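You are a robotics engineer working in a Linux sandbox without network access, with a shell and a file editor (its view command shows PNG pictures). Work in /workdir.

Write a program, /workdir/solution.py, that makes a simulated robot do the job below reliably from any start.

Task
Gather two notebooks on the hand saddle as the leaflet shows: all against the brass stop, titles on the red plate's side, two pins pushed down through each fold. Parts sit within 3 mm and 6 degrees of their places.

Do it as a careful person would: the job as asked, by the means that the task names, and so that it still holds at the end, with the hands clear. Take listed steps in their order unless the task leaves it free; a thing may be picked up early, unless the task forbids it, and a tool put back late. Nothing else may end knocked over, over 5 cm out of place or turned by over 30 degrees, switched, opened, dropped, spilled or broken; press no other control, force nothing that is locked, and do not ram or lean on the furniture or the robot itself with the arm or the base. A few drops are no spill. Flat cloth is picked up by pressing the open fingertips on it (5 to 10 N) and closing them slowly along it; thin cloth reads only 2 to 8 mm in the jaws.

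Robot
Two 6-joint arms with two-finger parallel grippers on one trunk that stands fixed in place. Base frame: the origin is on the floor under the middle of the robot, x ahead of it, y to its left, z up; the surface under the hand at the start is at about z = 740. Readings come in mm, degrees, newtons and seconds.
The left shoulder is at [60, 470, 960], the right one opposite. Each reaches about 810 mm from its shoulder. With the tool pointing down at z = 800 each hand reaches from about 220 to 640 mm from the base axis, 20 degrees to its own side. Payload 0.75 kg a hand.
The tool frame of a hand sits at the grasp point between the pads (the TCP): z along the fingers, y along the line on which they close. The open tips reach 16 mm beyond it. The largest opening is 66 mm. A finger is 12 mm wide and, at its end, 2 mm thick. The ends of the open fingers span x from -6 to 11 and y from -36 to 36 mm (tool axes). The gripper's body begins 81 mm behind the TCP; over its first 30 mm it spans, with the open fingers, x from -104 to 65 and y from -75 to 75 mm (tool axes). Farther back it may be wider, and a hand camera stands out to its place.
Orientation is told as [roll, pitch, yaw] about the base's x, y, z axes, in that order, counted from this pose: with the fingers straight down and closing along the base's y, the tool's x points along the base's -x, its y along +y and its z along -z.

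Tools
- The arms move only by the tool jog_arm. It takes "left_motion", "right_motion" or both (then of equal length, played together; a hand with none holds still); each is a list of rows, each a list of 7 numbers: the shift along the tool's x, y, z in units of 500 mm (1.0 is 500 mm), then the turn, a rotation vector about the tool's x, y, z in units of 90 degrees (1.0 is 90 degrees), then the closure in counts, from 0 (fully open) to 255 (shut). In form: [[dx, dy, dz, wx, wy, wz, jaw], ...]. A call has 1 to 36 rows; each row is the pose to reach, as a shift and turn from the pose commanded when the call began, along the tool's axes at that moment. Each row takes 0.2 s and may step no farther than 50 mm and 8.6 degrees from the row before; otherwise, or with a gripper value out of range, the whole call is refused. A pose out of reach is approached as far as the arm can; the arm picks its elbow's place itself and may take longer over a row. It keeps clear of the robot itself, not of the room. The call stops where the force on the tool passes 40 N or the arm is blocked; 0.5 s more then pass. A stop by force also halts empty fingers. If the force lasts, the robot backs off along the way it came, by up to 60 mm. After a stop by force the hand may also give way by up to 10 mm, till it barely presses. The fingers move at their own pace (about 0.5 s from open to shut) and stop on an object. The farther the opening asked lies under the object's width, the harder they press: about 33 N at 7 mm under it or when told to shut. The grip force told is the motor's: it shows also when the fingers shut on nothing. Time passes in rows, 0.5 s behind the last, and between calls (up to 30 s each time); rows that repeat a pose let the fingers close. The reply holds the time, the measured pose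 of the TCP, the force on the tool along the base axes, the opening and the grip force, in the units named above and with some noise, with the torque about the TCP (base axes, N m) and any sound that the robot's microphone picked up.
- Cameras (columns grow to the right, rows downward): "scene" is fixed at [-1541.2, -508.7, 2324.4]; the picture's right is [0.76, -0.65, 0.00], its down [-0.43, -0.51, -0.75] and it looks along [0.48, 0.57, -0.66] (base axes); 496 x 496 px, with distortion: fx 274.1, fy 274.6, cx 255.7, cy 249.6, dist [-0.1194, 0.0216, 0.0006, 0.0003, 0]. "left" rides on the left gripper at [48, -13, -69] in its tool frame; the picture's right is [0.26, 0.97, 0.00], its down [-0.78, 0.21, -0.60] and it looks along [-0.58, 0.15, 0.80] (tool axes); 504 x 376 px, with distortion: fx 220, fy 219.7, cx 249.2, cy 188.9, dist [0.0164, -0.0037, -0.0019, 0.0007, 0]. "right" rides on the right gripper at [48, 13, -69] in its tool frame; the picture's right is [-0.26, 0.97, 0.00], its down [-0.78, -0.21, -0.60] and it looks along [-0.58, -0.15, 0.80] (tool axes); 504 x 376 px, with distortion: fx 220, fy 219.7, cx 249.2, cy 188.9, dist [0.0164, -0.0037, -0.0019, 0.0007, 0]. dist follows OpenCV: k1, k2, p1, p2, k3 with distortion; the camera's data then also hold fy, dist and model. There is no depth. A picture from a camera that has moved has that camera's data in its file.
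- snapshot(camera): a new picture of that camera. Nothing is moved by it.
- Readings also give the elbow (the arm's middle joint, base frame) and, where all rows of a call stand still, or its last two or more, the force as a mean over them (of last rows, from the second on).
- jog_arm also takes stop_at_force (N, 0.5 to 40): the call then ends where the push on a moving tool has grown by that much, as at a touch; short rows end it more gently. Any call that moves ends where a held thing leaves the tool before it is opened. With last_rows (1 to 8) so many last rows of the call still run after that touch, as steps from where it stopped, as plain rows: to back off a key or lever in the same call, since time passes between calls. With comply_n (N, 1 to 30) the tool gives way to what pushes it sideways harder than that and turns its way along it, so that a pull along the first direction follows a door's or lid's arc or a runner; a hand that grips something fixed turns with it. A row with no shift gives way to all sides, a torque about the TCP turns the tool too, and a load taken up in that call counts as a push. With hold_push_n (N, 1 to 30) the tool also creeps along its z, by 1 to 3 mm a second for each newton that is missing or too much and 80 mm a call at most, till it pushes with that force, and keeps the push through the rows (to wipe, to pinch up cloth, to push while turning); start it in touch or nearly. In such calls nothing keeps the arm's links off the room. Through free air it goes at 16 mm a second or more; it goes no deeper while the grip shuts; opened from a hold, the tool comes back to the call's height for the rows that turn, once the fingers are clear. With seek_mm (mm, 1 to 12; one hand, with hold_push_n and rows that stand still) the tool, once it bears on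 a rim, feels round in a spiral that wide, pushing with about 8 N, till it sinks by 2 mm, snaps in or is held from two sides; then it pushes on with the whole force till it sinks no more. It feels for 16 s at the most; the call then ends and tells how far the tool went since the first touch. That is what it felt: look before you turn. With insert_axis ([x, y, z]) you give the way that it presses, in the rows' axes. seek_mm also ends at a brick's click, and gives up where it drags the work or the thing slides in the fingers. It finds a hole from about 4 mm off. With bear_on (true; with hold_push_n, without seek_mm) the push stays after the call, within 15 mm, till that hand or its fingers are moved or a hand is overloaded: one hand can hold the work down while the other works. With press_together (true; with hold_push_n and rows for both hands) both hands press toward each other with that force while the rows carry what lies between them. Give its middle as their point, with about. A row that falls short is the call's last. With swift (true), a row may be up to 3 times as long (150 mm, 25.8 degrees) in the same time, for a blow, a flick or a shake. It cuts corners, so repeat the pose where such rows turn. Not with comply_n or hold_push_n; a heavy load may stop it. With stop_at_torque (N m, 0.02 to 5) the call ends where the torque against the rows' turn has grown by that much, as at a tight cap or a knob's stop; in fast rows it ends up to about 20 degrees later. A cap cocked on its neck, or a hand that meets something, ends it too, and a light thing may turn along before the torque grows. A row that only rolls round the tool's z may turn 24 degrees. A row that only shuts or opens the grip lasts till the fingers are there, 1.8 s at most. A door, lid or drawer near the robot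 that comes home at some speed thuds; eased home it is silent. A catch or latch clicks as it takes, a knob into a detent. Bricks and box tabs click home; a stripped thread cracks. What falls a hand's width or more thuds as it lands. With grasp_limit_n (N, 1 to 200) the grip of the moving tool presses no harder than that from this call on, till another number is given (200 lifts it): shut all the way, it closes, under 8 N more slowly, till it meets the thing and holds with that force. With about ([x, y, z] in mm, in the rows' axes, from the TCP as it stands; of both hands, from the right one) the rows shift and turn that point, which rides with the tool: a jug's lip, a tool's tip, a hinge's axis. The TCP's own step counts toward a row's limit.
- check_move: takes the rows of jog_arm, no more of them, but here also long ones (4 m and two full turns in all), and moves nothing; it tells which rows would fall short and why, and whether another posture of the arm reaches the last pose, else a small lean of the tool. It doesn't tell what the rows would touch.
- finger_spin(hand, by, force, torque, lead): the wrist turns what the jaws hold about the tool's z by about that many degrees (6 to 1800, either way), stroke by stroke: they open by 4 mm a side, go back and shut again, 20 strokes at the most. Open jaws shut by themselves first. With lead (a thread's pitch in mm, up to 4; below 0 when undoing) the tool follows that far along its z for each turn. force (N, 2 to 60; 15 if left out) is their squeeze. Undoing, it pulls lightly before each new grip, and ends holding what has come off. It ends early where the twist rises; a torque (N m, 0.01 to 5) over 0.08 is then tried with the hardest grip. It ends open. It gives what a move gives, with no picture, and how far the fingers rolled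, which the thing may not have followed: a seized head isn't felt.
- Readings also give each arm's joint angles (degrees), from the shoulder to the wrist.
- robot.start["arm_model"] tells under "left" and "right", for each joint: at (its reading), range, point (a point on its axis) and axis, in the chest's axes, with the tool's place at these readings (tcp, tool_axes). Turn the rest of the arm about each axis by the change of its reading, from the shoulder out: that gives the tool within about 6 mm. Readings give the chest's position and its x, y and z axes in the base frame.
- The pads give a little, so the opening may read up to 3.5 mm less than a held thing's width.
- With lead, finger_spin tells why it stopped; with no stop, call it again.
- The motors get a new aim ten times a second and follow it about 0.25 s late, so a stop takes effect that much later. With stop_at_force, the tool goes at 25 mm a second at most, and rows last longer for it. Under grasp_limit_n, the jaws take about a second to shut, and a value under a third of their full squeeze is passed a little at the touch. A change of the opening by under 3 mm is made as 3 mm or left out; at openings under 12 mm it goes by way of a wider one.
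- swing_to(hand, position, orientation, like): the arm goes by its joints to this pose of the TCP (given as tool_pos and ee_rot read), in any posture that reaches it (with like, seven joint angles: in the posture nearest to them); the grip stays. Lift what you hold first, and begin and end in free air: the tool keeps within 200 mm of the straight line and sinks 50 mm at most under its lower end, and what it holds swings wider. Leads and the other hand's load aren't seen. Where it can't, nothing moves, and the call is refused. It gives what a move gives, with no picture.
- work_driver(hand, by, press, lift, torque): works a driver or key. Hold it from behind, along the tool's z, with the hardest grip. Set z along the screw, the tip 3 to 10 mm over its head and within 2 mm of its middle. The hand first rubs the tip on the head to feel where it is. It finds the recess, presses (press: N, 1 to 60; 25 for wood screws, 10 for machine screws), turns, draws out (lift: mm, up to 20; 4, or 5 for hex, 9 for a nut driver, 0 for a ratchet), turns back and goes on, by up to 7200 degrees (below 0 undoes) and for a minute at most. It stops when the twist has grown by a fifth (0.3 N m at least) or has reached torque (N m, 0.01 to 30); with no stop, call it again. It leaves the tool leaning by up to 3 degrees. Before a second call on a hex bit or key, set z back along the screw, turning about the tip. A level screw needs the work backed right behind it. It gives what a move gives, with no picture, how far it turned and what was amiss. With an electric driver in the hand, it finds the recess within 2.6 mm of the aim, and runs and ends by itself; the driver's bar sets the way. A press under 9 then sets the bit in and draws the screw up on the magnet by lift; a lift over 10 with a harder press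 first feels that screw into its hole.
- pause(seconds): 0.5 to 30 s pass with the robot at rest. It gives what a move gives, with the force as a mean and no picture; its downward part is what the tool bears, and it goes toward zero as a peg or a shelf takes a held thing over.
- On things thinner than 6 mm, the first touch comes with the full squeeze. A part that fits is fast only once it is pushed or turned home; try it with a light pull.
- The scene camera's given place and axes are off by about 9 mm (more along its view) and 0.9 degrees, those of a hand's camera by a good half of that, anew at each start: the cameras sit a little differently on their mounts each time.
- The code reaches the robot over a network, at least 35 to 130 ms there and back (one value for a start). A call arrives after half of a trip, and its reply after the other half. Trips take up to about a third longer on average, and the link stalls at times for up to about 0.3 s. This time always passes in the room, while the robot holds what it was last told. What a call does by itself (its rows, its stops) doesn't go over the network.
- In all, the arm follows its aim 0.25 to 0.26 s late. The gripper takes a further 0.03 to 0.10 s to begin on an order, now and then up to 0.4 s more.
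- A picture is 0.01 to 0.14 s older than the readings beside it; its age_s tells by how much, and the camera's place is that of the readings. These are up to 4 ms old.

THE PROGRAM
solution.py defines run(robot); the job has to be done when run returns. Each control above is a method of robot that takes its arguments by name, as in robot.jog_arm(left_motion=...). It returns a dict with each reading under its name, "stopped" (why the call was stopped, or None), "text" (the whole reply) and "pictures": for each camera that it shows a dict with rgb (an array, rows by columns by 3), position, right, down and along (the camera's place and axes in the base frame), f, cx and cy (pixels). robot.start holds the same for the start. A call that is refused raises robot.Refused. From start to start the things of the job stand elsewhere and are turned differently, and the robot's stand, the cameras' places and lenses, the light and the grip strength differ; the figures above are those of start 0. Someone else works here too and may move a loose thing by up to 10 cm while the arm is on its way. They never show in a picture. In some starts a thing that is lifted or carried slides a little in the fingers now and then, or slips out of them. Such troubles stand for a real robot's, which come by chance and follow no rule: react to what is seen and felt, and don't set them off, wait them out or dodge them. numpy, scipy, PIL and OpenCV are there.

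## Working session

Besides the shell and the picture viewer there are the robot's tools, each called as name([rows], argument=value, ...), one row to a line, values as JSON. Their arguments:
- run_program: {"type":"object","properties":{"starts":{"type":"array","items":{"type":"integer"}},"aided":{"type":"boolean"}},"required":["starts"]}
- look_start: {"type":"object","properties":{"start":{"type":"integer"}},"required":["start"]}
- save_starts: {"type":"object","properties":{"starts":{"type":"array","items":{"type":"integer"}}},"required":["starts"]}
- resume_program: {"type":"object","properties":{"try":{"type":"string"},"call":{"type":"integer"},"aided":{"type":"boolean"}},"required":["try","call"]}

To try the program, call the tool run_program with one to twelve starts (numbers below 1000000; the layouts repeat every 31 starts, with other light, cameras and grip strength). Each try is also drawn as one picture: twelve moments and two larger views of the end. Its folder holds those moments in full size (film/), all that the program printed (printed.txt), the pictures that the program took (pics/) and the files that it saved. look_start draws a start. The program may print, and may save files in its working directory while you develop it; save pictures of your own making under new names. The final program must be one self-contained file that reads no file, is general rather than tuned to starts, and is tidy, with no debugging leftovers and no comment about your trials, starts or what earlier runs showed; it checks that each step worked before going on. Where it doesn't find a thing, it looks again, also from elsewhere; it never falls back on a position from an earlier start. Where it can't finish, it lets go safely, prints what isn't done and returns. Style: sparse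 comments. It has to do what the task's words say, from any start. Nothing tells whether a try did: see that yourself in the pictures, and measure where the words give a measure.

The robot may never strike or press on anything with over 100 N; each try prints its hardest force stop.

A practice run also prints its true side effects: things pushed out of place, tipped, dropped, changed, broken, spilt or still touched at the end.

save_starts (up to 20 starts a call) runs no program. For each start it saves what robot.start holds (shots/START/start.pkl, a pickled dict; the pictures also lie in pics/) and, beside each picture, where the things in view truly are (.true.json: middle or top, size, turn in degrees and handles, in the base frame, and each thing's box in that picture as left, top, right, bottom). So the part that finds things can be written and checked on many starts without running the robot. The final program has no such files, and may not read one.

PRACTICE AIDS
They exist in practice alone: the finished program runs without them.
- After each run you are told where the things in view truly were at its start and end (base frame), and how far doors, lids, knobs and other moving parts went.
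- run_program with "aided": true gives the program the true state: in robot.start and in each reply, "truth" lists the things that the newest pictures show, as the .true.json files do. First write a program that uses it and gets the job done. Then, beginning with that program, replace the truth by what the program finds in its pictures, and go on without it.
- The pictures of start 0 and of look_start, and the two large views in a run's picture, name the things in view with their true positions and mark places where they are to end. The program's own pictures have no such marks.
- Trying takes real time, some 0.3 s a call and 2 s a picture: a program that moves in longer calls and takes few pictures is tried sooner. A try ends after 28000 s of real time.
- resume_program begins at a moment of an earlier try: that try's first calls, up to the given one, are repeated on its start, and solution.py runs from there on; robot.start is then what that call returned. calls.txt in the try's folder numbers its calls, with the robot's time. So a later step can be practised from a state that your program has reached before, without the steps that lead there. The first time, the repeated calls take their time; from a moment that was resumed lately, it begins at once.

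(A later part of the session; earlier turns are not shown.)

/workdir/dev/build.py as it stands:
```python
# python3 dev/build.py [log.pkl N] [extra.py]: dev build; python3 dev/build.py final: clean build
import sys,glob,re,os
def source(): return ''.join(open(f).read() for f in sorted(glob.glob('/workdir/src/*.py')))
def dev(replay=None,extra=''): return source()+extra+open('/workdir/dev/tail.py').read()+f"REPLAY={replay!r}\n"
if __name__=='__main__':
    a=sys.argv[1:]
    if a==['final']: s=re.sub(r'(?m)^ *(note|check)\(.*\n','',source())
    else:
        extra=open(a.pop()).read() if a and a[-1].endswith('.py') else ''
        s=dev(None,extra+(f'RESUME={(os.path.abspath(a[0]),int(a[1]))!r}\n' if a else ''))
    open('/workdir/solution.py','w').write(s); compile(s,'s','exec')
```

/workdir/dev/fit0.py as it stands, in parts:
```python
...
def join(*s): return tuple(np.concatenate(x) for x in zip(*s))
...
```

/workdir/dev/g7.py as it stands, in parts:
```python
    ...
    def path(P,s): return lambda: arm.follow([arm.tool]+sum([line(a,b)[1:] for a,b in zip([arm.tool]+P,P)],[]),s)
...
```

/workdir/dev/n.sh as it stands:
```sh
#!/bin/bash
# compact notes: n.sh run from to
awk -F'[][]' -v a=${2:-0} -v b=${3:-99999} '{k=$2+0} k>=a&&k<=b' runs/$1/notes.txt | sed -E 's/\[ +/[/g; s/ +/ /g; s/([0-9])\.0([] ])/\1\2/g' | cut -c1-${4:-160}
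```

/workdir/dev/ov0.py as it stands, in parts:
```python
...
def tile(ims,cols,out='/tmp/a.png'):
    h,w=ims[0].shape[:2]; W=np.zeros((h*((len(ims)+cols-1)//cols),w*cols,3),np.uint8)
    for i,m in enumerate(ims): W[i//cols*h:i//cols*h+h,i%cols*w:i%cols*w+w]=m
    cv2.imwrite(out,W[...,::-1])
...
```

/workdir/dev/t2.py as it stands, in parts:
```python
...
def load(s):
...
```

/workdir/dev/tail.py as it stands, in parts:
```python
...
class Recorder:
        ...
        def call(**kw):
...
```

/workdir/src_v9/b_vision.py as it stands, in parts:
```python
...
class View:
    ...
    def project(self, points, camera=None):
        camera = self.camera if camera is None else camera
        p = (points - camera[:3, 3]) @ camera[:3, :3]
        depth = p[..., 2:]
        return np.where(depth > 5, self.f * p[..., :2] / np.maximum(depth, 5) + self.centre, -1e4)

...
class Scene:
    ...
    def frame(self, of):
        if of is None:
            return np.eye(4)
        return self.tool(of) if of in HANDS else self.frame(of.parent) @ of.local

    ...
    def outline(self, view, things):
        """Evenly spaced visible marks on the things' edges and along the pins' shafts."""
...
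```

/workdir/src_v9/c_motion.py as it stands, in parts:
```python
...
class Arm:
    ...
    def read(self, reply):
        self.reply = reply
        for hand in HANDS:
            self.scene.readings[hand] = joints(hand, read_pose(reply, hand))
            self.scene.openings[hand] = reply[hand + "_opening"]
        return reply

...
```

View /tmp/a.png

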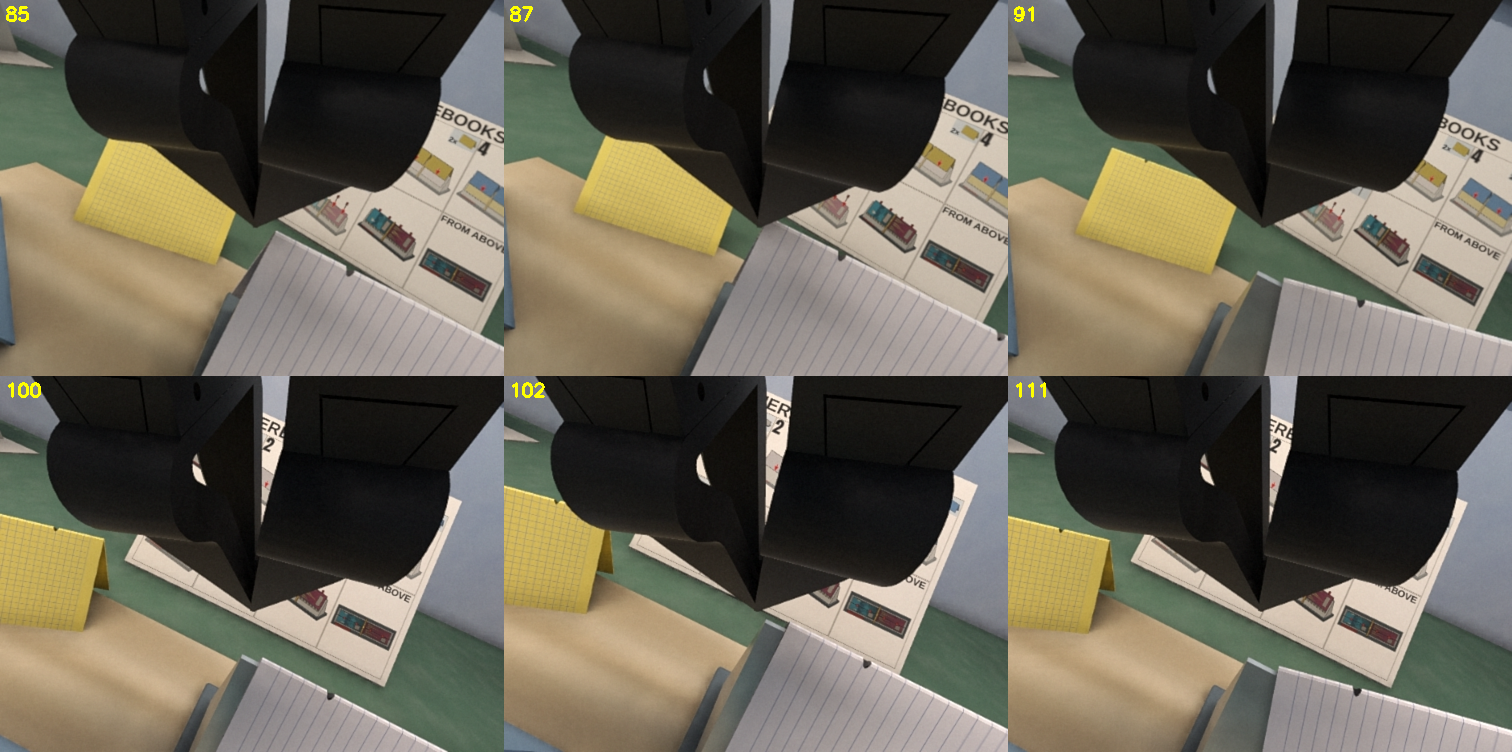

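```bash
cd /workdir && (dev/n.sh 042_start71 104 118 140; dev/n.sh 042_start71 168 187 140; echo; dev/n.sh 042_start63 62 76 140; echo; dev/n.sh 042_start50 158 167 140; dev/n.sh 042_start50 225 232 140; dev/n.sh 042_start50 398 465 140; echo; dev/n.sh 042_start55 223 227 140; dev/n.sh 042_start55 377 390 140; echo;  dev/n.sh 042_start46 241 245 140); grep -h -E "z0|z1|pushed" runs/042*/notes.txt | awk '/z0/{printf "%s ",$3} /z1/{printf "%s ",$3} /pushed/{printf "d%s s%s g%s | ",$3,$5,$7}'
```

```text
[104] held white sup1.00/53 S0.00/0 est[107.9 1.3 141.4] rpy[-0.2 -0.4 -0.1] true[107.6 0.2 142] y0 t1 hand[76.5 -17.9 29.6] F[2.2 1.2 2.6] 
[106] held white sup1.00/53 S1.00/49 est[103.1 0.5 108] rpy[-0.5 0.3 -0.1] true[103.1 -0.3 106] y0 t0 hand[74.9 -18.6 31.6] F[-8 -0.8 1.5] o
[110] left white sup0.72/53 S0.74/96 est[102.9 0.7 84.1] rpy[-0.4 0 0.1] true[103.5 0.7 84] y0 t0
[110] slide plan white section right 0 along13 across-31 off73 cam-1
[112] odd steel0.36/25
[112] pick white sup0.95/44 S0.36/25 est[105.9 0.9 84.2] rpy[-0.6 0 0.1] true[103.5 0.7 84] y0 t0
[114] refit 0.32 0.98 41 [0.5 3.2 4.2]
[114] pick white sup0.67/66 S0.98/41 est[102.1 0.6 83.9] rpy[-0.4 0.1 0.2] true[103.5 0.7 84] y0 t0
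[116] pick white sup0.56/66 S0.93/14 est[88.8 0 84] rpy[-0 0 -0] true[90.5 0.1 84] y0 t0
[116] TROUBLE the white section is not where it was
[168] left white sup1.00/39 S0.70/80 est[-110 -0 84] rpy[0 0 -0] true[-109.4 0.5 84] y0 t0
[168] slide plan white section left 0 along13 across31 off73 cam-1
[170] pick white sup0.83/35 S0.00/0 est[-104.9 0.1 84] rpy[0.1 -0 -0.1] true[-103.1 0.3 84] y0 t0
[172] pick white sup0.75/63 S1.00/5 est[-101.3 -0 84] rpy[0 -0 -0] true[-100 0.2 84] y0 t0
[174] pick white sup0.79/61 S1.00/12 est[-90.8 0 84] rpy[0 0 -0] true[-89.2 0.5 84] y0 t0
[176] z0 -0.0
[177] z1 -2.7 [-15.5 17.7 6.6]
[179] refit 0.65 0.94 31 [-0.6 -0.9 -1]
[179] pick white sup0.94/36 S0.94/31 est[-80.5 0 84] rpy[0 0 0] true[-81 -0.3 84] y0 t0
[179] pushed 2.3 short 11 gap 6.5
[181] pick white sup0.98/55 S1.00/50 est[-80.1 0.1 84] rpy[0.1 0 0] true[-80.1 -0.7 84] y0 t0
[182] z0 0.5
[183] STOPPED stopped in row 7 (left hand): the force on the tool passed its limit at 61 N (the readings are from after the stop); the comma
[184] z1 0.3 [-2 2.8 -1.9]
[186] pick white sup0.91/32 S0.92/38 est[-75.4 0.1 84] rpy[0.1 -0 -0] true[-75.6 -0.1 84] y0 t0
[186] pushed 1.3 short 2.8 gap 1.4
[187] plan yellow section -1 left 5.2 False SPINE along-25 across-0 off4 cam-1 [-0 0.2 153.2 -281.3 125.6 -1]

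[62] pick white sup0.88/42 S0.50/2 est[-106 -0 84] rpy[0 0.1 0] true[-103.6 -0.2 84] y0 t0
[64] pick white sup0.94/67 S0.00/0 est[-105.8 -0 84] rpy[0.1 0.1 0] true[-103.6 -0.2 84] y0 t0
[66] odd steel0.00/21
[66] pick white sup0.97/60 S0.00/21 est[-102.6 -0 84] rpy[0 0 0] true[-100.7 -1 84] y0 t0
[72] z0 1.9
[73] z1 0.1 [-5.1 -4.6 2.3]
[75] refit 0.2 0.73 48 [1 -2.1 -1.1]
[75] OVERSHOOT -16.479495991011518
[75] pick white sup0.52/56 S0.73/48 est[-95.3 -0 84] rpy[0 -0 -0] true[-95.3 -0.3 84] y0 t0
[75] TROUBLE the white section is not where it was

[160] set yellow sup1.00/53 S0.52/147 est[-184.7 159.2 43.8] rpy[0.1 -0.3 62.1] true[-186 158 43] y63 t0
[160] plan yellow section -1 right 1.3 True LEAF along-32 across20 off-65 cam+1 [0 0 0 -106 0 52]
[162] pick yellow sup0.98/53 S0.60/119 est[-184.6 158.8 42.7] rpy[0.3 0.3 62.1] true[-186 158 43] y63 t0
[164] refit 0.3 0.7 115 [-0.2 1.7 -1.2]
[164] odd white0.43/30
[164] pick yellow sup0.97/62 S0.70/115 est[-186 161.6 42.2] rpy[0.2 0.6 62.3] true[-186 158 43] y63 t0
[166] pick yellow sup0.55/55 S0.56/81 est[-187.2 160.8 42.8] rpy[-0.7 0.5 62.1] true[-186 158 43] y63 t0
[166] TROUBLE the yellow section is not where it was
[225] survey [4.1, 8.2, 12.3] [1.2, 1.5, 1.5, 1.6, 1.4, 1.7, 1.7, 1.5, 1.4, 1.6, 1.6, 1.6, 1.5]
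[225] plan yellow section -1 right 1.5 True LEAF along-32 across20 off-65 cam+1 [0 0 0 -106 0 52]
[227] pick yellow sup0.96/54 S0.74/125 est[-181 163.1 42.5] rpy[0.2 0.5 63.4] true[-181.8 161.7 43] y64 t0
[229] odd white0.03/34
[229] pick yellow sup0.98/61 S0.95/95 est[-180.6 165.1 42.9] rpy[0.2 0.5 63.5] true[-181.8 161.7 43] y64 t0
[231] pick yellow sup0.45/55 S0.54/74 est[-181.9 164.4 43.2] rpy[-0.4 0.2 63.5] true[-181.8 161.7 43] y64 t0
[231] TROUBLE the yellow section is not where it was
[398] plan purple cover 1 right 2.8 False LEAF along-32 across20 off-65 cam+1 [0.1 -0.1 18.4 -268.4 171.9 -1.5]
[399] passage 15.4 1081 37
[401] pick purple sup0.89/55 S0.00/0 est[-411 40.9 41.9] rpy[0.6 0.8 -18.1] true[-408.5 38.4 43] y-18 t0
[401] facing 22.8
[403] pick purple sup0.93/59 S0.00/0 est[-409.7 41.2 42] rpy[0 0.4 -18.2] true[-408.5 38.4 43] y-18 t0
[403] facing 22.8
[405] pick purple sup0.53/55 S0.00/0 est[-410 42 42.8] rpy[-0.4 0 -18.3] true[-408.5 38.4 43] y-18 t0
[405] TROUBLE the purple cover is not where it was
[428] survey [4.1, 16.6, 24.5] [0.0, 1.5, 1.5, 1.6, 1.4, 1.7, 1.7, 1.5, 1.5, 1.5, 1.5, 1.5, 1.5]
[446] survey [4.1, 18.8, 27.9] [0.0, 1.5, 1.5, 1.6, 1.4, 1.7, 1.7, 1.5, 1.5, 1.5, 1.5, 1.5, 1.5]
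[464] survey [4.1, 22.1, 33.4] [0.0, 1.5, 1.5, 1.6, 1.4, 1.7, 1.7, 1.5, 1.5, 1.6, 1.6, 1.6, 1.5]
[465] cpu 113

[223] plan blue section 1 left 2.8 True LEAF along-32 across-20 off-65 cam+1 [-0 12.6 179.6 106 -3.5 68.2]
[226] pick blue sup0.00/52 S0.00/0 est[203.4 204 42.8] rpy[-0.3 -0 26.5] true[110.7 193.8 43] y27 t0
[226] TROUBLE the blue section is not where it was
[377] plan teal cover -1 left 4.2 False LEAF along32 across-20 off65 cam-1 [0 0.1 49.9 -308 61.3 -0.5]
[379] pick teal sup1.00/50 S0.00/0 est[17.9 256 42.2] rpy[-0 -0.1 51] true[21.8 256 43] y51 t0
[379] facing 12.6
[381] pick teal sup0.95/61 S0.00/0 est[18 256.2 42.5] rpy[-0.1 0.4 51.2] true[21.8 256 43] y51 t0
[381] facing 13.6
[383] pick teal sup1.00/59 S0.00/0 est[18 256.4 42.6] rpy[-0.2 0.3 51.1] true[21.8 256 43] y51 t0
[383] facing 14.5
[386] leaf 0.0
[389] OVERSHOOT -22.02003087454959
[389] held teal sup0.30/77 S0.00/0 est[1.3 237.3 90.1] rpy[1.8 -0.7 51] true[10.1 265 58] y46 t11 hand[44.6 -9.4 60.2] F[-1.1 0.5 -4.4] o0.0
[389] TROUBLE the teal cover has shifted in the fingers

[241] plan blue section -1 left 1.8 True LEAF along-32 across-20 off-65 cam+1 [0 0 0 -106 0 56]
[244] OVERSHOOT -49.53249650199632
[244] pick blue sup0.04/47 S0.00/0 est[-265.4 -217 43.1] rpy[-0.4 -0 19.7] true[-281.5 -190 43] y19 t0
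[244] TROUBLE the blue section is not where it was
-0.3 -1.5 d2.3 s1.9 g0.2 | -0.4 0.2 d2.3 s1.9 g-0.2 | 0.7 -0.1 d4.3 s4.7 g3.8 | -0.0 -2.3 d4.3 s2.0 g0.9 | -1.1 -2.5 d4.3 s1.7 g1.9 | -0.6 -3.1 d4.3 s2.5 g1.2 | -0.7 -2.8 d6.0 s1.4 g1.6 | 0.5 -2.5 d6.0 s2.0 g0.7 | -1.2 -1.3 d6.0 s4.6 g3.6 | 1.2 -1.4 d6.0 s3.8 g1.5 | -0.6 -0.9 d6.0 s0.4 g-0.3 | -0.8 -2.5 d6.0 s2.3 g2.4 | 0.1 -1.9 d6.0 s2.0 g1.1 | 0.5 -1.1 d2.3 s1.5 g1.2 | 0.8 -1.0 d2.3 s2.4 g-0.1 | -0.0 -3.9 0.2 -0.7 d2.3 s3.7 g3.6 | -0.2 -0.6 d2.3 s2.7 g0.9 | -0.6 -0.3 d2.3 s3.6 g5.6 | 0.4 -0.3 d3.3 s1.8 g-0.2 | -0.4 -2.5 d4.3 s1.5 g-0.1 | -0.2 -1.4 d4.3 s2.6 g5.6 | 1.2 -1.3 d5.3 s1.8 g-0.3 | 0.3 -1.8 d6.0 s3.3 g-0.3 | -0.4 -1.0 d6.0 s16.3 g14.3 | -0.0 -2.3 d5.0 s1.0 g0.4 | 0.6 -0.2 d2.3 s2.4 g0.9 | -0.3 -4.4 d2.3 s12.3 g1.6 | -0.4 -1.6 -0.4 -3.0 d2.3 s10.3 g-0.3 | 0.5 -0.1 d2.3 s-0.4 g0.1 | 1.5 2.0 d4.3 s0.3 g-0.2 | -2.3 -2.6 d4.3 s1.5 g-0.5 | -0.4 -3.2 d6.0 s2.0 g0.4 | 1.7 2.5 d6.0 s0.8 g0.4 | 2.3 0.5 d6.0 s17.4 g15.9 | -1.4 2.2 d5.0 s1.8 g1.7 | -0.7 -1.7 d6.0 s1.4 g0.6 | -0.2 -1.6 d2.3 s1.2 g0.3 | -0.0 -1.8 d2.3 s0.5 g-0.3 | 0.2 -2.6 d4.3 s-0.0 g-0.2 | 3.8 1.5 d6.0 s14.1 g12.2 | 0.9 -1.9 d5.0 s1.8 g1.4 | -1.2 -2.0 d6.0 s1.7 g1.4 | 1.5 -2.3 d6.0 s1.2 g0.1 | 1.6 -2.5 d6.0 s-0.1 g-0.4 | -0.5 -1.6 d6.0 s5.0 g4.0 | 0.7 -1.5 d6.0 s3.1 g1.7 | 1.9 0.1 0.3 -1.4 d2.3 s0.5 g-0.2 | -0.2 -0.3 d2.3 s0.7 g-0.2 | -0.4 -0.9 d4.3 s2.1 g2.9 | 0.3 -1.6 d4.3 s2.0 g1.4 | -0.3 -2.4 d4.3 s-0.9 g-0.6 | -1.3 -2.0 d6.0 s3.1 g1.6 | 1.0 -3.2 d6.0 s1.8 g-0.5 | 0.0 -1.4 d6.0 s1.9 g1.4 | -0.9 -1.9 d6.0 s1.8 g1.1 | -0.8 -2.1 d6.0 s2.1 g2.1 | -0.9 -2.6 d6.0 s2.0 g1.8 | -0.9 -2.9 d6.0 s1.7 g-0.5 | 0.1 -2.0 d6.0 s1.7 g0.9 | 0.5 -1.1 d2.3 s1.9 g-0.0 | -0.0 -2.7 d2.3 s11.0 g6.5 | 0.5 0.3 d1.3 s2.8 g1.4 | -2.3 -4.6 d4.3 s11.0 g9.2 | -0.2 -1.9 d3.3 s1.9 g0.9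 | 1.5 -2.0 d4.3 s1.9 g-0.5 | -0.1 -2.0 d6.0 s2.4 g-0.4 | -0.5 -3.1 d6.0 s1.5 g1.0 | 0.8 -2.4 d6.0 s2.3 g0.8 | -0.5 -0.1 d6.0 s2.3 g-0.5 | 
```

```bash
cd /workdir && cat > dev/rp.py <<'E'
# offline replay from the last saved state: [SRC=src_v9] [CROP=n] python3 dev/rp.py scale cols RUN call... [RUN call...] -> overlays
import sys,os,glob,pickle; sys.path[:0]=['/workdir','/workdir/dev']
import build; from ov0 import tile
if os.environ.get('SRC'): build.source=lambda:''.join(open(f).read() for f in sorted(glob.glob(f'/workdir/{os.environ["SRC"]}/*.py')))
def replay(run,n=10**6,want=(),scale=1,crop=None,quiet=False,extra='',dots=True,first=None):
    log=f'/workdir/runs/{run}/log.pkl'; first=min(want) if first is None and want else first
    if first:
        ks=[k for k in pickle.load(open(log,'rb')).get('states',{}) if k<first]
        if ks: extra+=f'RESUME={(log,max(ks))!r}\n'
    G={}; exec(build.dev((log,n),extra),G); ims={}; np=G['np']; cv2=G['cv2']
    if quiet: G['note']=lambda *a:None
    lk=G['Job'].look
    def look(job,arm,thing=None,*a,**k):
        v=lk(job,arm,thing,*a,**k); sc=job.scene; c=len(G['REC'].log); G['JOB']=job; G['VIEW']=v
        if c in want:
            P=sc.outline(v,[t for t in sc.things if t.tracked or t is thing]).points; px=v.project(P); im=(v.image+(1-v.clear[...,None])*(0,0,40)).clip(0,255).astype(np.uint8)
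            if crop:
                a=np.clip(v.project(G["apply"](sc.frame(thing),(0,0,-35*(thing.kind=="pin")))).astype(int)-crop//2,0,v.size-crop); im=im[a[1]:a[1]+crop,a[0]:a[0]+crop]; px=px-a
            im=cv2.resize(im,None,fx=scale,fy=scale,interpolation=cv2.INTER_CUBIC)
            for a in px if dots else (): cv2.circle(im,tuple(((a+.5)*scale*16-8).astype(int)),18,(255,0,255),-1,cv2.LINE_AA,4)
            im=np.ascontiguousarray(im[::-1,::-1]); cv2.putText(im,str(c),(5,20),0,.6,(255,255,0),2); ims[c]=im
        return v
    G['Job'].look=look; G['run'](None)
    return G,[ims[c] for c in want if c in ims]
if __name__=='__main__':
    a=sys.argv; ims=[]; jobs=[]
    for x in a[3:]:
        if 'start' in x: jobs.append((x,[]))
        else: jobs[-1][1].append(int(x))
    for run,want in jobs: ims+=replay(run,max(want),want,float(a[1]),quiet=not os.environ.get('LOUD'),crop=int(os.environ.get('CROP',0)))[1]
    if ims: tile(ims,int(a[2]))
E
OMP_NUM_THREADS=1 python3 dev/rp.py 1.5 2 042_start50 166 042_start50 405 042_start71 116 042_start63 75
```

```text
(no output)
```

View /tmp/a.png

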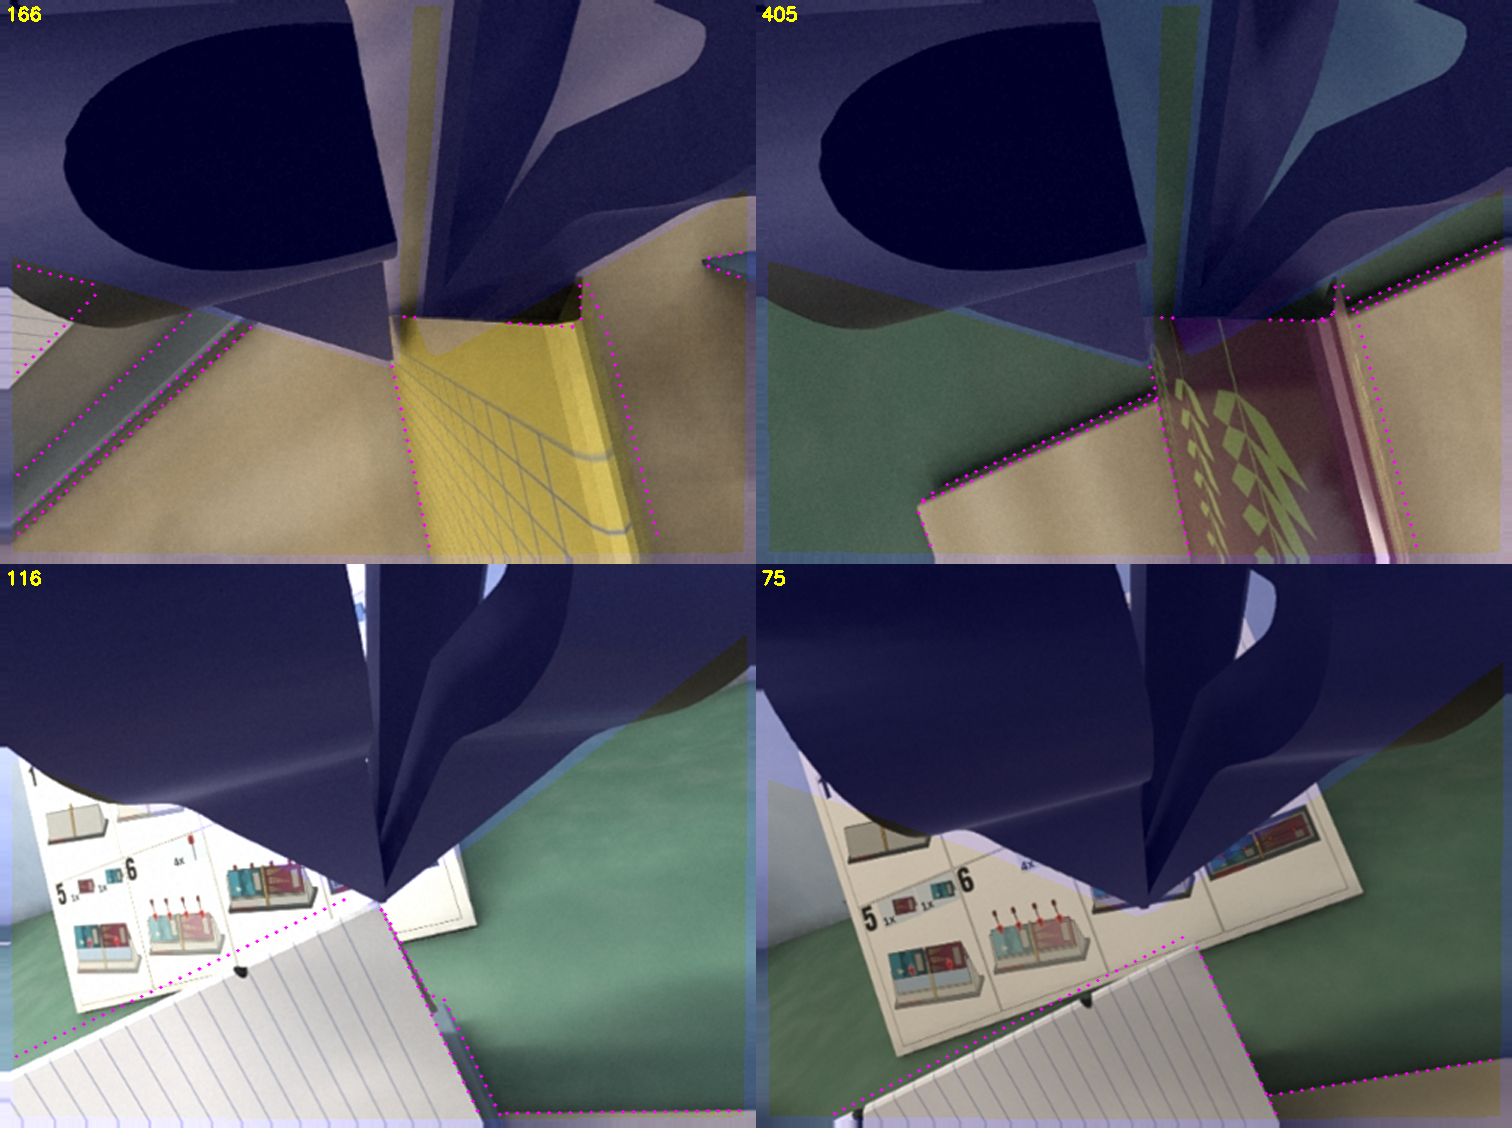

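```bash
cd /workdir; wc src/*.py; cat src/a_geom.py; ls dev
```

```text
   297   1558  11397 src/a_geom.py
   684   4400  36220 src/b_vision.py
   309   1793  15110 src/c_motion.py
   257   1935  14687 src/d_plan.py
   663   3868  34049 src/e_job.py
  2210  13554 111463 total
"""Gathers two notebooks on the hand saddle and pins them through their folds.

Lengths are in mm and angles in degrees. The hand cameras fit edge models of the
things; one filter keeps their poses together with the errors of both arms.
"""
import copy
import itertools
from collections import namedtuple
from contextlib import suppress

import cv2
import numpy as np
from scipy.ndimage import gaussian_filter1d
from scipy.optimize import least_squares, linear_sum_assignment
from scipy.spatial import ConvexHull
from scipy.spatial.transform import Rotation

HANDS = ("left", "right")
SIDE = {"left": 1, "right": -1}
TABLE_Z, BOARD_Z = 740.0, 752.0
UPPER_ARM, FOREARM, HAND_LENGTH = np.array([59.55, 0, 300]), 300.0, 199.75
TIP = np.array([3.2, 0, 16])
OPEN = 66.0
REACH, STEADY_REACH = 598.0, 587.0  # from shoulder to wrist; a straighter arm wanders
JOINT_LOW, JOINT_HIGH = np.array([-175, -104, 2, -175, 0, -175]), np.array([175, 70, 178, 175, 126, 175])

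FOLDS = ("section", "cover")
FOLD_LENGTH, FOLD_HEIGHT, FOLD_HOLE = 140.0, 86.0, 35.0
RIDGE_Z, STOP_HALF = 122.4, 4.0
SEAT_HEIGHTS = (41.0, 45.0, 49.0, 53.0)
HOLE_Z, PIN_SEAT_Z = SEAT_HEIGHTS[-1] + FOLD_HEIGHT, 157.0
PIN_LENGTH, PIN_HEAD, SHAFT_RADIUS, BLOCK_Z = 60.0, 16.0, 1.2, 774.0
SLOPE = np.tan(np.radians(20))


class Trouble(Exception):
    """A step did not work and may be tried again."""


class Impasse(Exception):
    """The job cannot go on."""


def expect(condition, trouble):
    if not condition:
        raise Trouble(trouble)


# ---------------------------------------------------------------- geometry

def pose(rot=np.eye(3), pos=(0, 0, 0)):
    m = np.eye(4)
    m[:3, :3], m[:3, 3] = rot, pos
    return m


def shift(x=0.0, y=0.0, z=0.0):
    return pose(pos=(x, y, z))


def turn(axis, angle):
    c, s = np.cos(np.radians(angle)), np.sin(np.radians(angle))
    i, j = (axis + 1) % 3, (axis + 2) % 3
    m = np.eye(4)
    m[i, i], m[i, j], m[j, i], m[j, j] = c, -s, s, c
    return m


def twist(v):
    return pose(Rotation.from_rotvec(v[:3], degrees=True).as_matrix(), v[3:])


def untwist(m):
    return np.r_[Rotation.from_matrix(m[:3, :3]).as_rotvec(degrees=True), m[:3, 3]]


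def inv(m):
    return pose(m[:3, :3].T, -m[:3, :3].T @ m[:3, 3])


def apply(m, points):
    return np.asarray(points, float) @ m[:3, :3].T + m[:3, 3]


def blend(a, b, t):
    step = untwist(inv(a) @ b)
    return a @ twist(step * t)


def unit(v):
    return v / np.maximum(np.linalg.norm(v, axis=-1, keepdims=True), 1e-9)


def heading(m):
    return np.degrees(np.arctan2(m[1, 0], m[0, 0]))


def standing(x, y, yaw, z=BOARD_Z):
    return shift(x, y, z) @ turn(2, yaw)


def grid(*axes):
    return np.stack(np.meshgrid(*axes, indexing="ij"), -1).reshape(-1, len(axes)).astype(float)


DOWN = turn(1, 180)


def pointing(pos, yaw, lean=0.0):
    """Tool pose, fingers down; a positive lean takes the wrist to the camera's side."""
    return shift(*pos) @ turn(2, yaw) @ DOWN @ turn(1, -lean)


def shoulder(hand):
    return np.array([60.0, 470.0 * SIDE[hand], 960.0])


def links(hand, q):
    s = -SIDE[hand]
    upper = shift(*shoulder(hand)) @ turn(2, s * q[0]) @ turn(1, q[1])
    elbow = upper @ shift(*UPPER_ARM) @ turn(1, q[2])
    wrist = elbow @ shift(z=FOREARM) @ turn(2, s * q[3]) @ turn(1, q[4])
    return upper, elbow, wrist, wrist @ turn(2, s * q[5]) @ shift(z=HAND_LENGTH)


def forward(hand, q):
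    return links(hand, q)[3]


def wrist_offset(hand, m):
    return m[..., :3, 3] - HAND_LENGTH * m[..., :3, 2] - shoulder(hand)


def stretch(hand, m):
    return np.linalg.norm(wrist_offset(hand, m), axis=-1)


def joints(hand, m):
    """Joint angles, elbow up, for one tool pose or a stack of them."""
    s, w = -SIDE[hand], wrist_offset(hand, m)
    upper, crank = np.linalg.norm(UPPER_ARM), np.arctan2(UPPER_ARM[0], UPPER_ARM[2])
    bend = np.arccos(np.clip(((w * w).sum(-1) - upper ** 2 - FOREARM ** 2) / (2 * upper * FOREARM), -1, 1))
    lift = (np.arctan2(np.hypot(w[..., 0], w[..., 1]), w[..., 2])
            - np.arctan2(FOREARM * np.sin(bend), upper + FOREARM * np.cos(bend)))
    pan = np.arctan2(w[..., 1], w[..., 0])
    r = np.swapaxes(Rotation.from_euler("ZY", np.stack([pan, lift + bend], -1)).as_matrix(), -1, -2) @ m[..., :3, :3]
    return np.degrees(np.stack([s * pan, lift - crank, bend + crank, s * np.arctan2(r[..., 1, 2], r[..., 0, 2]),
                                np.arccos(np.clip(r[..., 2, 2], -1, 1)), s * np.arctan2(r[..., 2, 1], -r[..., 2, 0])], -1))


def within_reach(hand, m, limit=REACH + 2):
    """The pose, leant about its TCP toward the shoulder as far as is needed to reach it."""
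    for _ in range(8):
        excess = stretch(hand, m) - limit
        if excess < 0.05:
            break
        axis = np.cross(m[:3, 2], unit(wrist_offset(hand, m)))
        angle = min(excess / HAND_LENGTH / max(np.linalg.norm(axis), 0.2), 0.3)
        m = pose(Rotation.from_rotvec(unit(axis) * angle).as_matrix() @ m[:3, :3], m[:3, 3])
    return m


def gravity_load(hand, q):
    """Rough weight torque (N m) on each joint."""
    upper, elbow, wrist, tool = links(hand, q)
    masses = [(8.0, upper[:3, 3] / 2 + elbow[:3, 3] / 2), (7.4, elbow[:3, 3] * 0.45 + wrist[:3, 3] * 0.55),
              (7.4, tool[:3, 3] - 120 * tool[:3, 2])]
    load = np.zeros(6)
    for k, (j, link) in enumerate(((1, upper), (2, elbow), (4, wrist))):
        arm = sum(weight * (at - link[:3, 3]) for weight, at in masses[k:])
        load[j] = (arm[0] * link[1, 1] - arm[1] * link[0, 1]) / 1000
    return load


def read_pose(reply, hand):
    rot = Rotation.from_euler("xyz", reply[hand + "_ee_rot"], degrees=True).as_matrix()
    return pose(rot, reply[hand + "_tool_pos"]) @ DOWN


def camera_pose(picture):
    u, _, vt = np.linalg.svd(np.array([picture["right"], picture["down"], picture["along"]], float).T)
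    return pose(u @ vt, picture["position"])


def climb(score, mean, spread, rounds=8, count=600):
    """Cross-entropy search for the arguments with the highest score."""
    rng = np.random.default_rng(0)
    mean, spread = np.array(mean, float), np.array(spread, float)
    best, top, floor = mean, -np.inf, spread * 0.03
    for _ in range(rounds):
        tries = mean + rng.normal(size=(count, len(mean))) * spread
        tries[0] = best
        scores = score(tries)
        order = np.argsort(-scores)
        best, top = tries[order[0]], scores[order[0]]
        elite = tries[order[:max(8, count // 30)]]
        mean, spread = elite[:len(elite) // 2].mean(0), 0.8 * elite.std(0) + 0.15 * spread + floor
    return best, top


# ---------------------------------------------------------------- shapes

class Shape:
    """Edges with the normals of their two faces, the triangles that hide things, and convex hulls."""

    def __init__(self, *prisms):
        self.edges, self.face_a, self.face_b, self.crease, self.triangles = (
            np.concatenate(part) for part in zip(*prisms))
        self.hulls = [hull(part[0].reshape(-1, 3)) for part in prisms]


def hull(points):
    """Rows of normal and offset, so that the largest product with a point is about its distance."""
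    normals = np.unique(np.r_[ConvexHull(points).equations[:, :3], np.eye(3), -np.eye(3)].round(5), axis=0)
    return np.c_[normals, -(points @ normals.T).max(0)]


def prism(profile, x0, x1, place=np.eye(4), creases=(True, True), caps=True):
    a = np.array(profile, float)
    b, n = np.roll(a, -1, 0), len(a)
    normal = unit(np.c_[np.zeros(n), (b - a)[:, 1], -(b - a)[:, 0]]) @ place[:3, :3].T
    along = np.tile(place[:3, 0], (n, 1))
    a0, a1, b0, b1 = (apply(place, np.c_[np.full(n, x), p]) for p in (a, b) for x in (x0, x1))
    edges = np.concatenate([np.stack(pair, 1) for pair in ((a0, a1), (a0, b0), (a1, b1))])
    triangles = [np.stack((a0, a1, b1), 1), np.stack((a0, b1, b0), 1)]
    if caps:
        triangles += [np.array([(p[0], p[i], p[i + 1]) for i in range(1, n - 1)]) for p in (a0, a1)]
    return (edges, np.r_[normal, normal, normal], np.r_[np.roll(normal, 1, 0), -along, along],
            np.repeat(creases, (n, 2 * n)), np.concatenate(triangles))


def mirrored(half):
    return list(half) + [(-y, z) for y, z in half[::-1] if y]


def fold_shape(foot, card):
    outline = mirrored([(foot - card * 0.94, 0), (foot, card * 0.34), (1.41, 85.0), (0.83, 85.75), (0, FOLD_HEIGHT)])
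    return Shape(prism(outline + [(0, 84.4)], -FOLD_LENGTH / 2, FOLD_LENGTH / 2, creases=(False, False), caps=False))


def ring(radius, count=16):
    angles = np.arange(count) * 2 * np.pi / count
    return np.c_[np.cos(angles), np.sin(angles)] * radius


SHAPES = {
    "board": Shape(prism(mirrored([(160, -12), (160, 0)]), -420, 420)),
    "saddle": Shape(prism(mirrored([(54.6, 0), (54.6, 12.6)]), -164.4, 164.4),
                    prism(mirrored([(40.7, 12.6), (1.3, RIDGE_Z)]), -154.8, 154.8),
                    prism(mirrored([(52.5, 12.6), (7.1, 144)]), -3.7, 3.7)),
    "section": fold_shape(32.4, 1.2),
    "cover": fold_shape(32.0, 0.9),
    "pin": Shape(prism(ring(6.4), -PIN_HEAD + 0.15, -0.15, turn(1, -90), creases=(False, False))),
}
TABLE = np.array([(0, 0, 1, -TABLE_Z)])
LEAFLET = hull(np.r_[grid((-300, 300), (220, 520), [-12]), grid((-300, 300), (365, 520), [280])])
AROUND_BOARD = [LEAFLET, hull(grid((-900, -585), (-20, 520), (-12, 280))), np.array([(-1, 0, 0, 640)])]
ROBOT = [hull(grid((-300, 180), (-650, 650), (740, 840)))] + [hull(grid((0, 130), (400 * s, 540 * s), (840, 1000))) for s in (1, -1)]
PIN_BLOCK = hull(grid((-12, 12), (-12, 12), (-PIN_LENGTH, -38)))


def hidden(eye, points, triangles):
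    rays, a = points - eye, triangles[:, 0]
    e1, e2, s = triangles[:, 1] - a, triangles[:, 2] - a, eye - a
    det = -rays @ np.cross(e1, e2).T
    det[np.abs(det) < 1e-9] = 1e-9
    q = np.cross(s, e1)
    u, v, t = rays @ np.cross(e2, s).T / det, rays @ q.T / det, (e2 * q).sum(1) / det
    ahead = (1 - t) * np.linalg.norm(rays, axis=1)[:, None] > 1.0
    return ((u >= 0) & (v >= 0) & (u + v <= 1) & (t > 0) & ahead).any(1)


def finger_hulls(opening):
    """Convex pieces of both fingers, in the tool's frame."""
    blade = [(-1.7, 0, 16), (8.1, 0, 16), (8.1, 2.5, 16), (-1.7, 2.5, 16),
             (-24, 5.8, -45), (20.5, 5.8, -45), (20.5, 28.5, -45), (-24, 28.5, -45)]
    root = [(-19, 4.5, -30), (17.5, 4.5, -30), (17.5, 22, -30), (10, 38, -42), (0, 45, -52),
            (-30, 6, -70), (22, 6, -70), (20, 52, -70), (-30, 52, -70)]
    return [(np.array(piece, float) + (0, opening / 2 - 0.2, 0)) * (1, s, 1) for s in (1, -1) for piece in (blade, root)]


BODY_BOXES = [grid(*spans) for spans in (((-32, 32), (-75, 75), (-111, -72)), ((-104, 65), (-32, 32), (-125, -81)),
                                         ((34, 66), (-32, 32), (-81, -58)), ((-42, 42), (-42, 42), (-235, -125)))]


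def finger_outline(opening):
    """Points on the outline of both fingertips, their tangents and a point inside the finger."""
    y = opening / 2 - 0.2
    lines = [((-1.7, y, 16), (-14.65, y + 3.5, -19), 12), ((-1.7, y, 16), (8.1, y, 16), 5),
             ((8.1, y + 2.33, 16), (13.1, y + 13.1, -9), 12)]
    rows = []
    for s in (1, -1):
        for a, b, count in lines:
            a, b = np.multiply(a, (1, s, 1)), np.multiply(b, (1, s, 1))
            rows += [(a + t * (b - a), unit(b - a), (3, s * (y + 2), 2)) for t in np.linspace(0.15, 0.85, count)]
    return [np.array(column, float) for column in zip(*rows)]

ba0.py
ba1.py
base.py
boxcal.py
build.py
col.py
col2.py
dr.py
dump.py
e1.py
e10.py
e11.py
e12.py
e2.py
e3.py
e4.py
e5.py
e6.py
e7.py
e8.py
e9.py
ed.py
fing.py
fing2.py
fit0.py
fr.py
g1.py
g2.py
g3.py
g4.py
g5.py
g6.py
g7.py
g8.py
g9.py
hv.py
im.py
k1.py
k2.py
mont.py
n.sh
ov0.py
p1.py
pl.sh
rp.py
s.py
s.sh
show.py
states.py
sv.py
t1.py
t2.py
t3.py
t4.py
t5.py
t6.py
tail.py
top.py
x1.py
```

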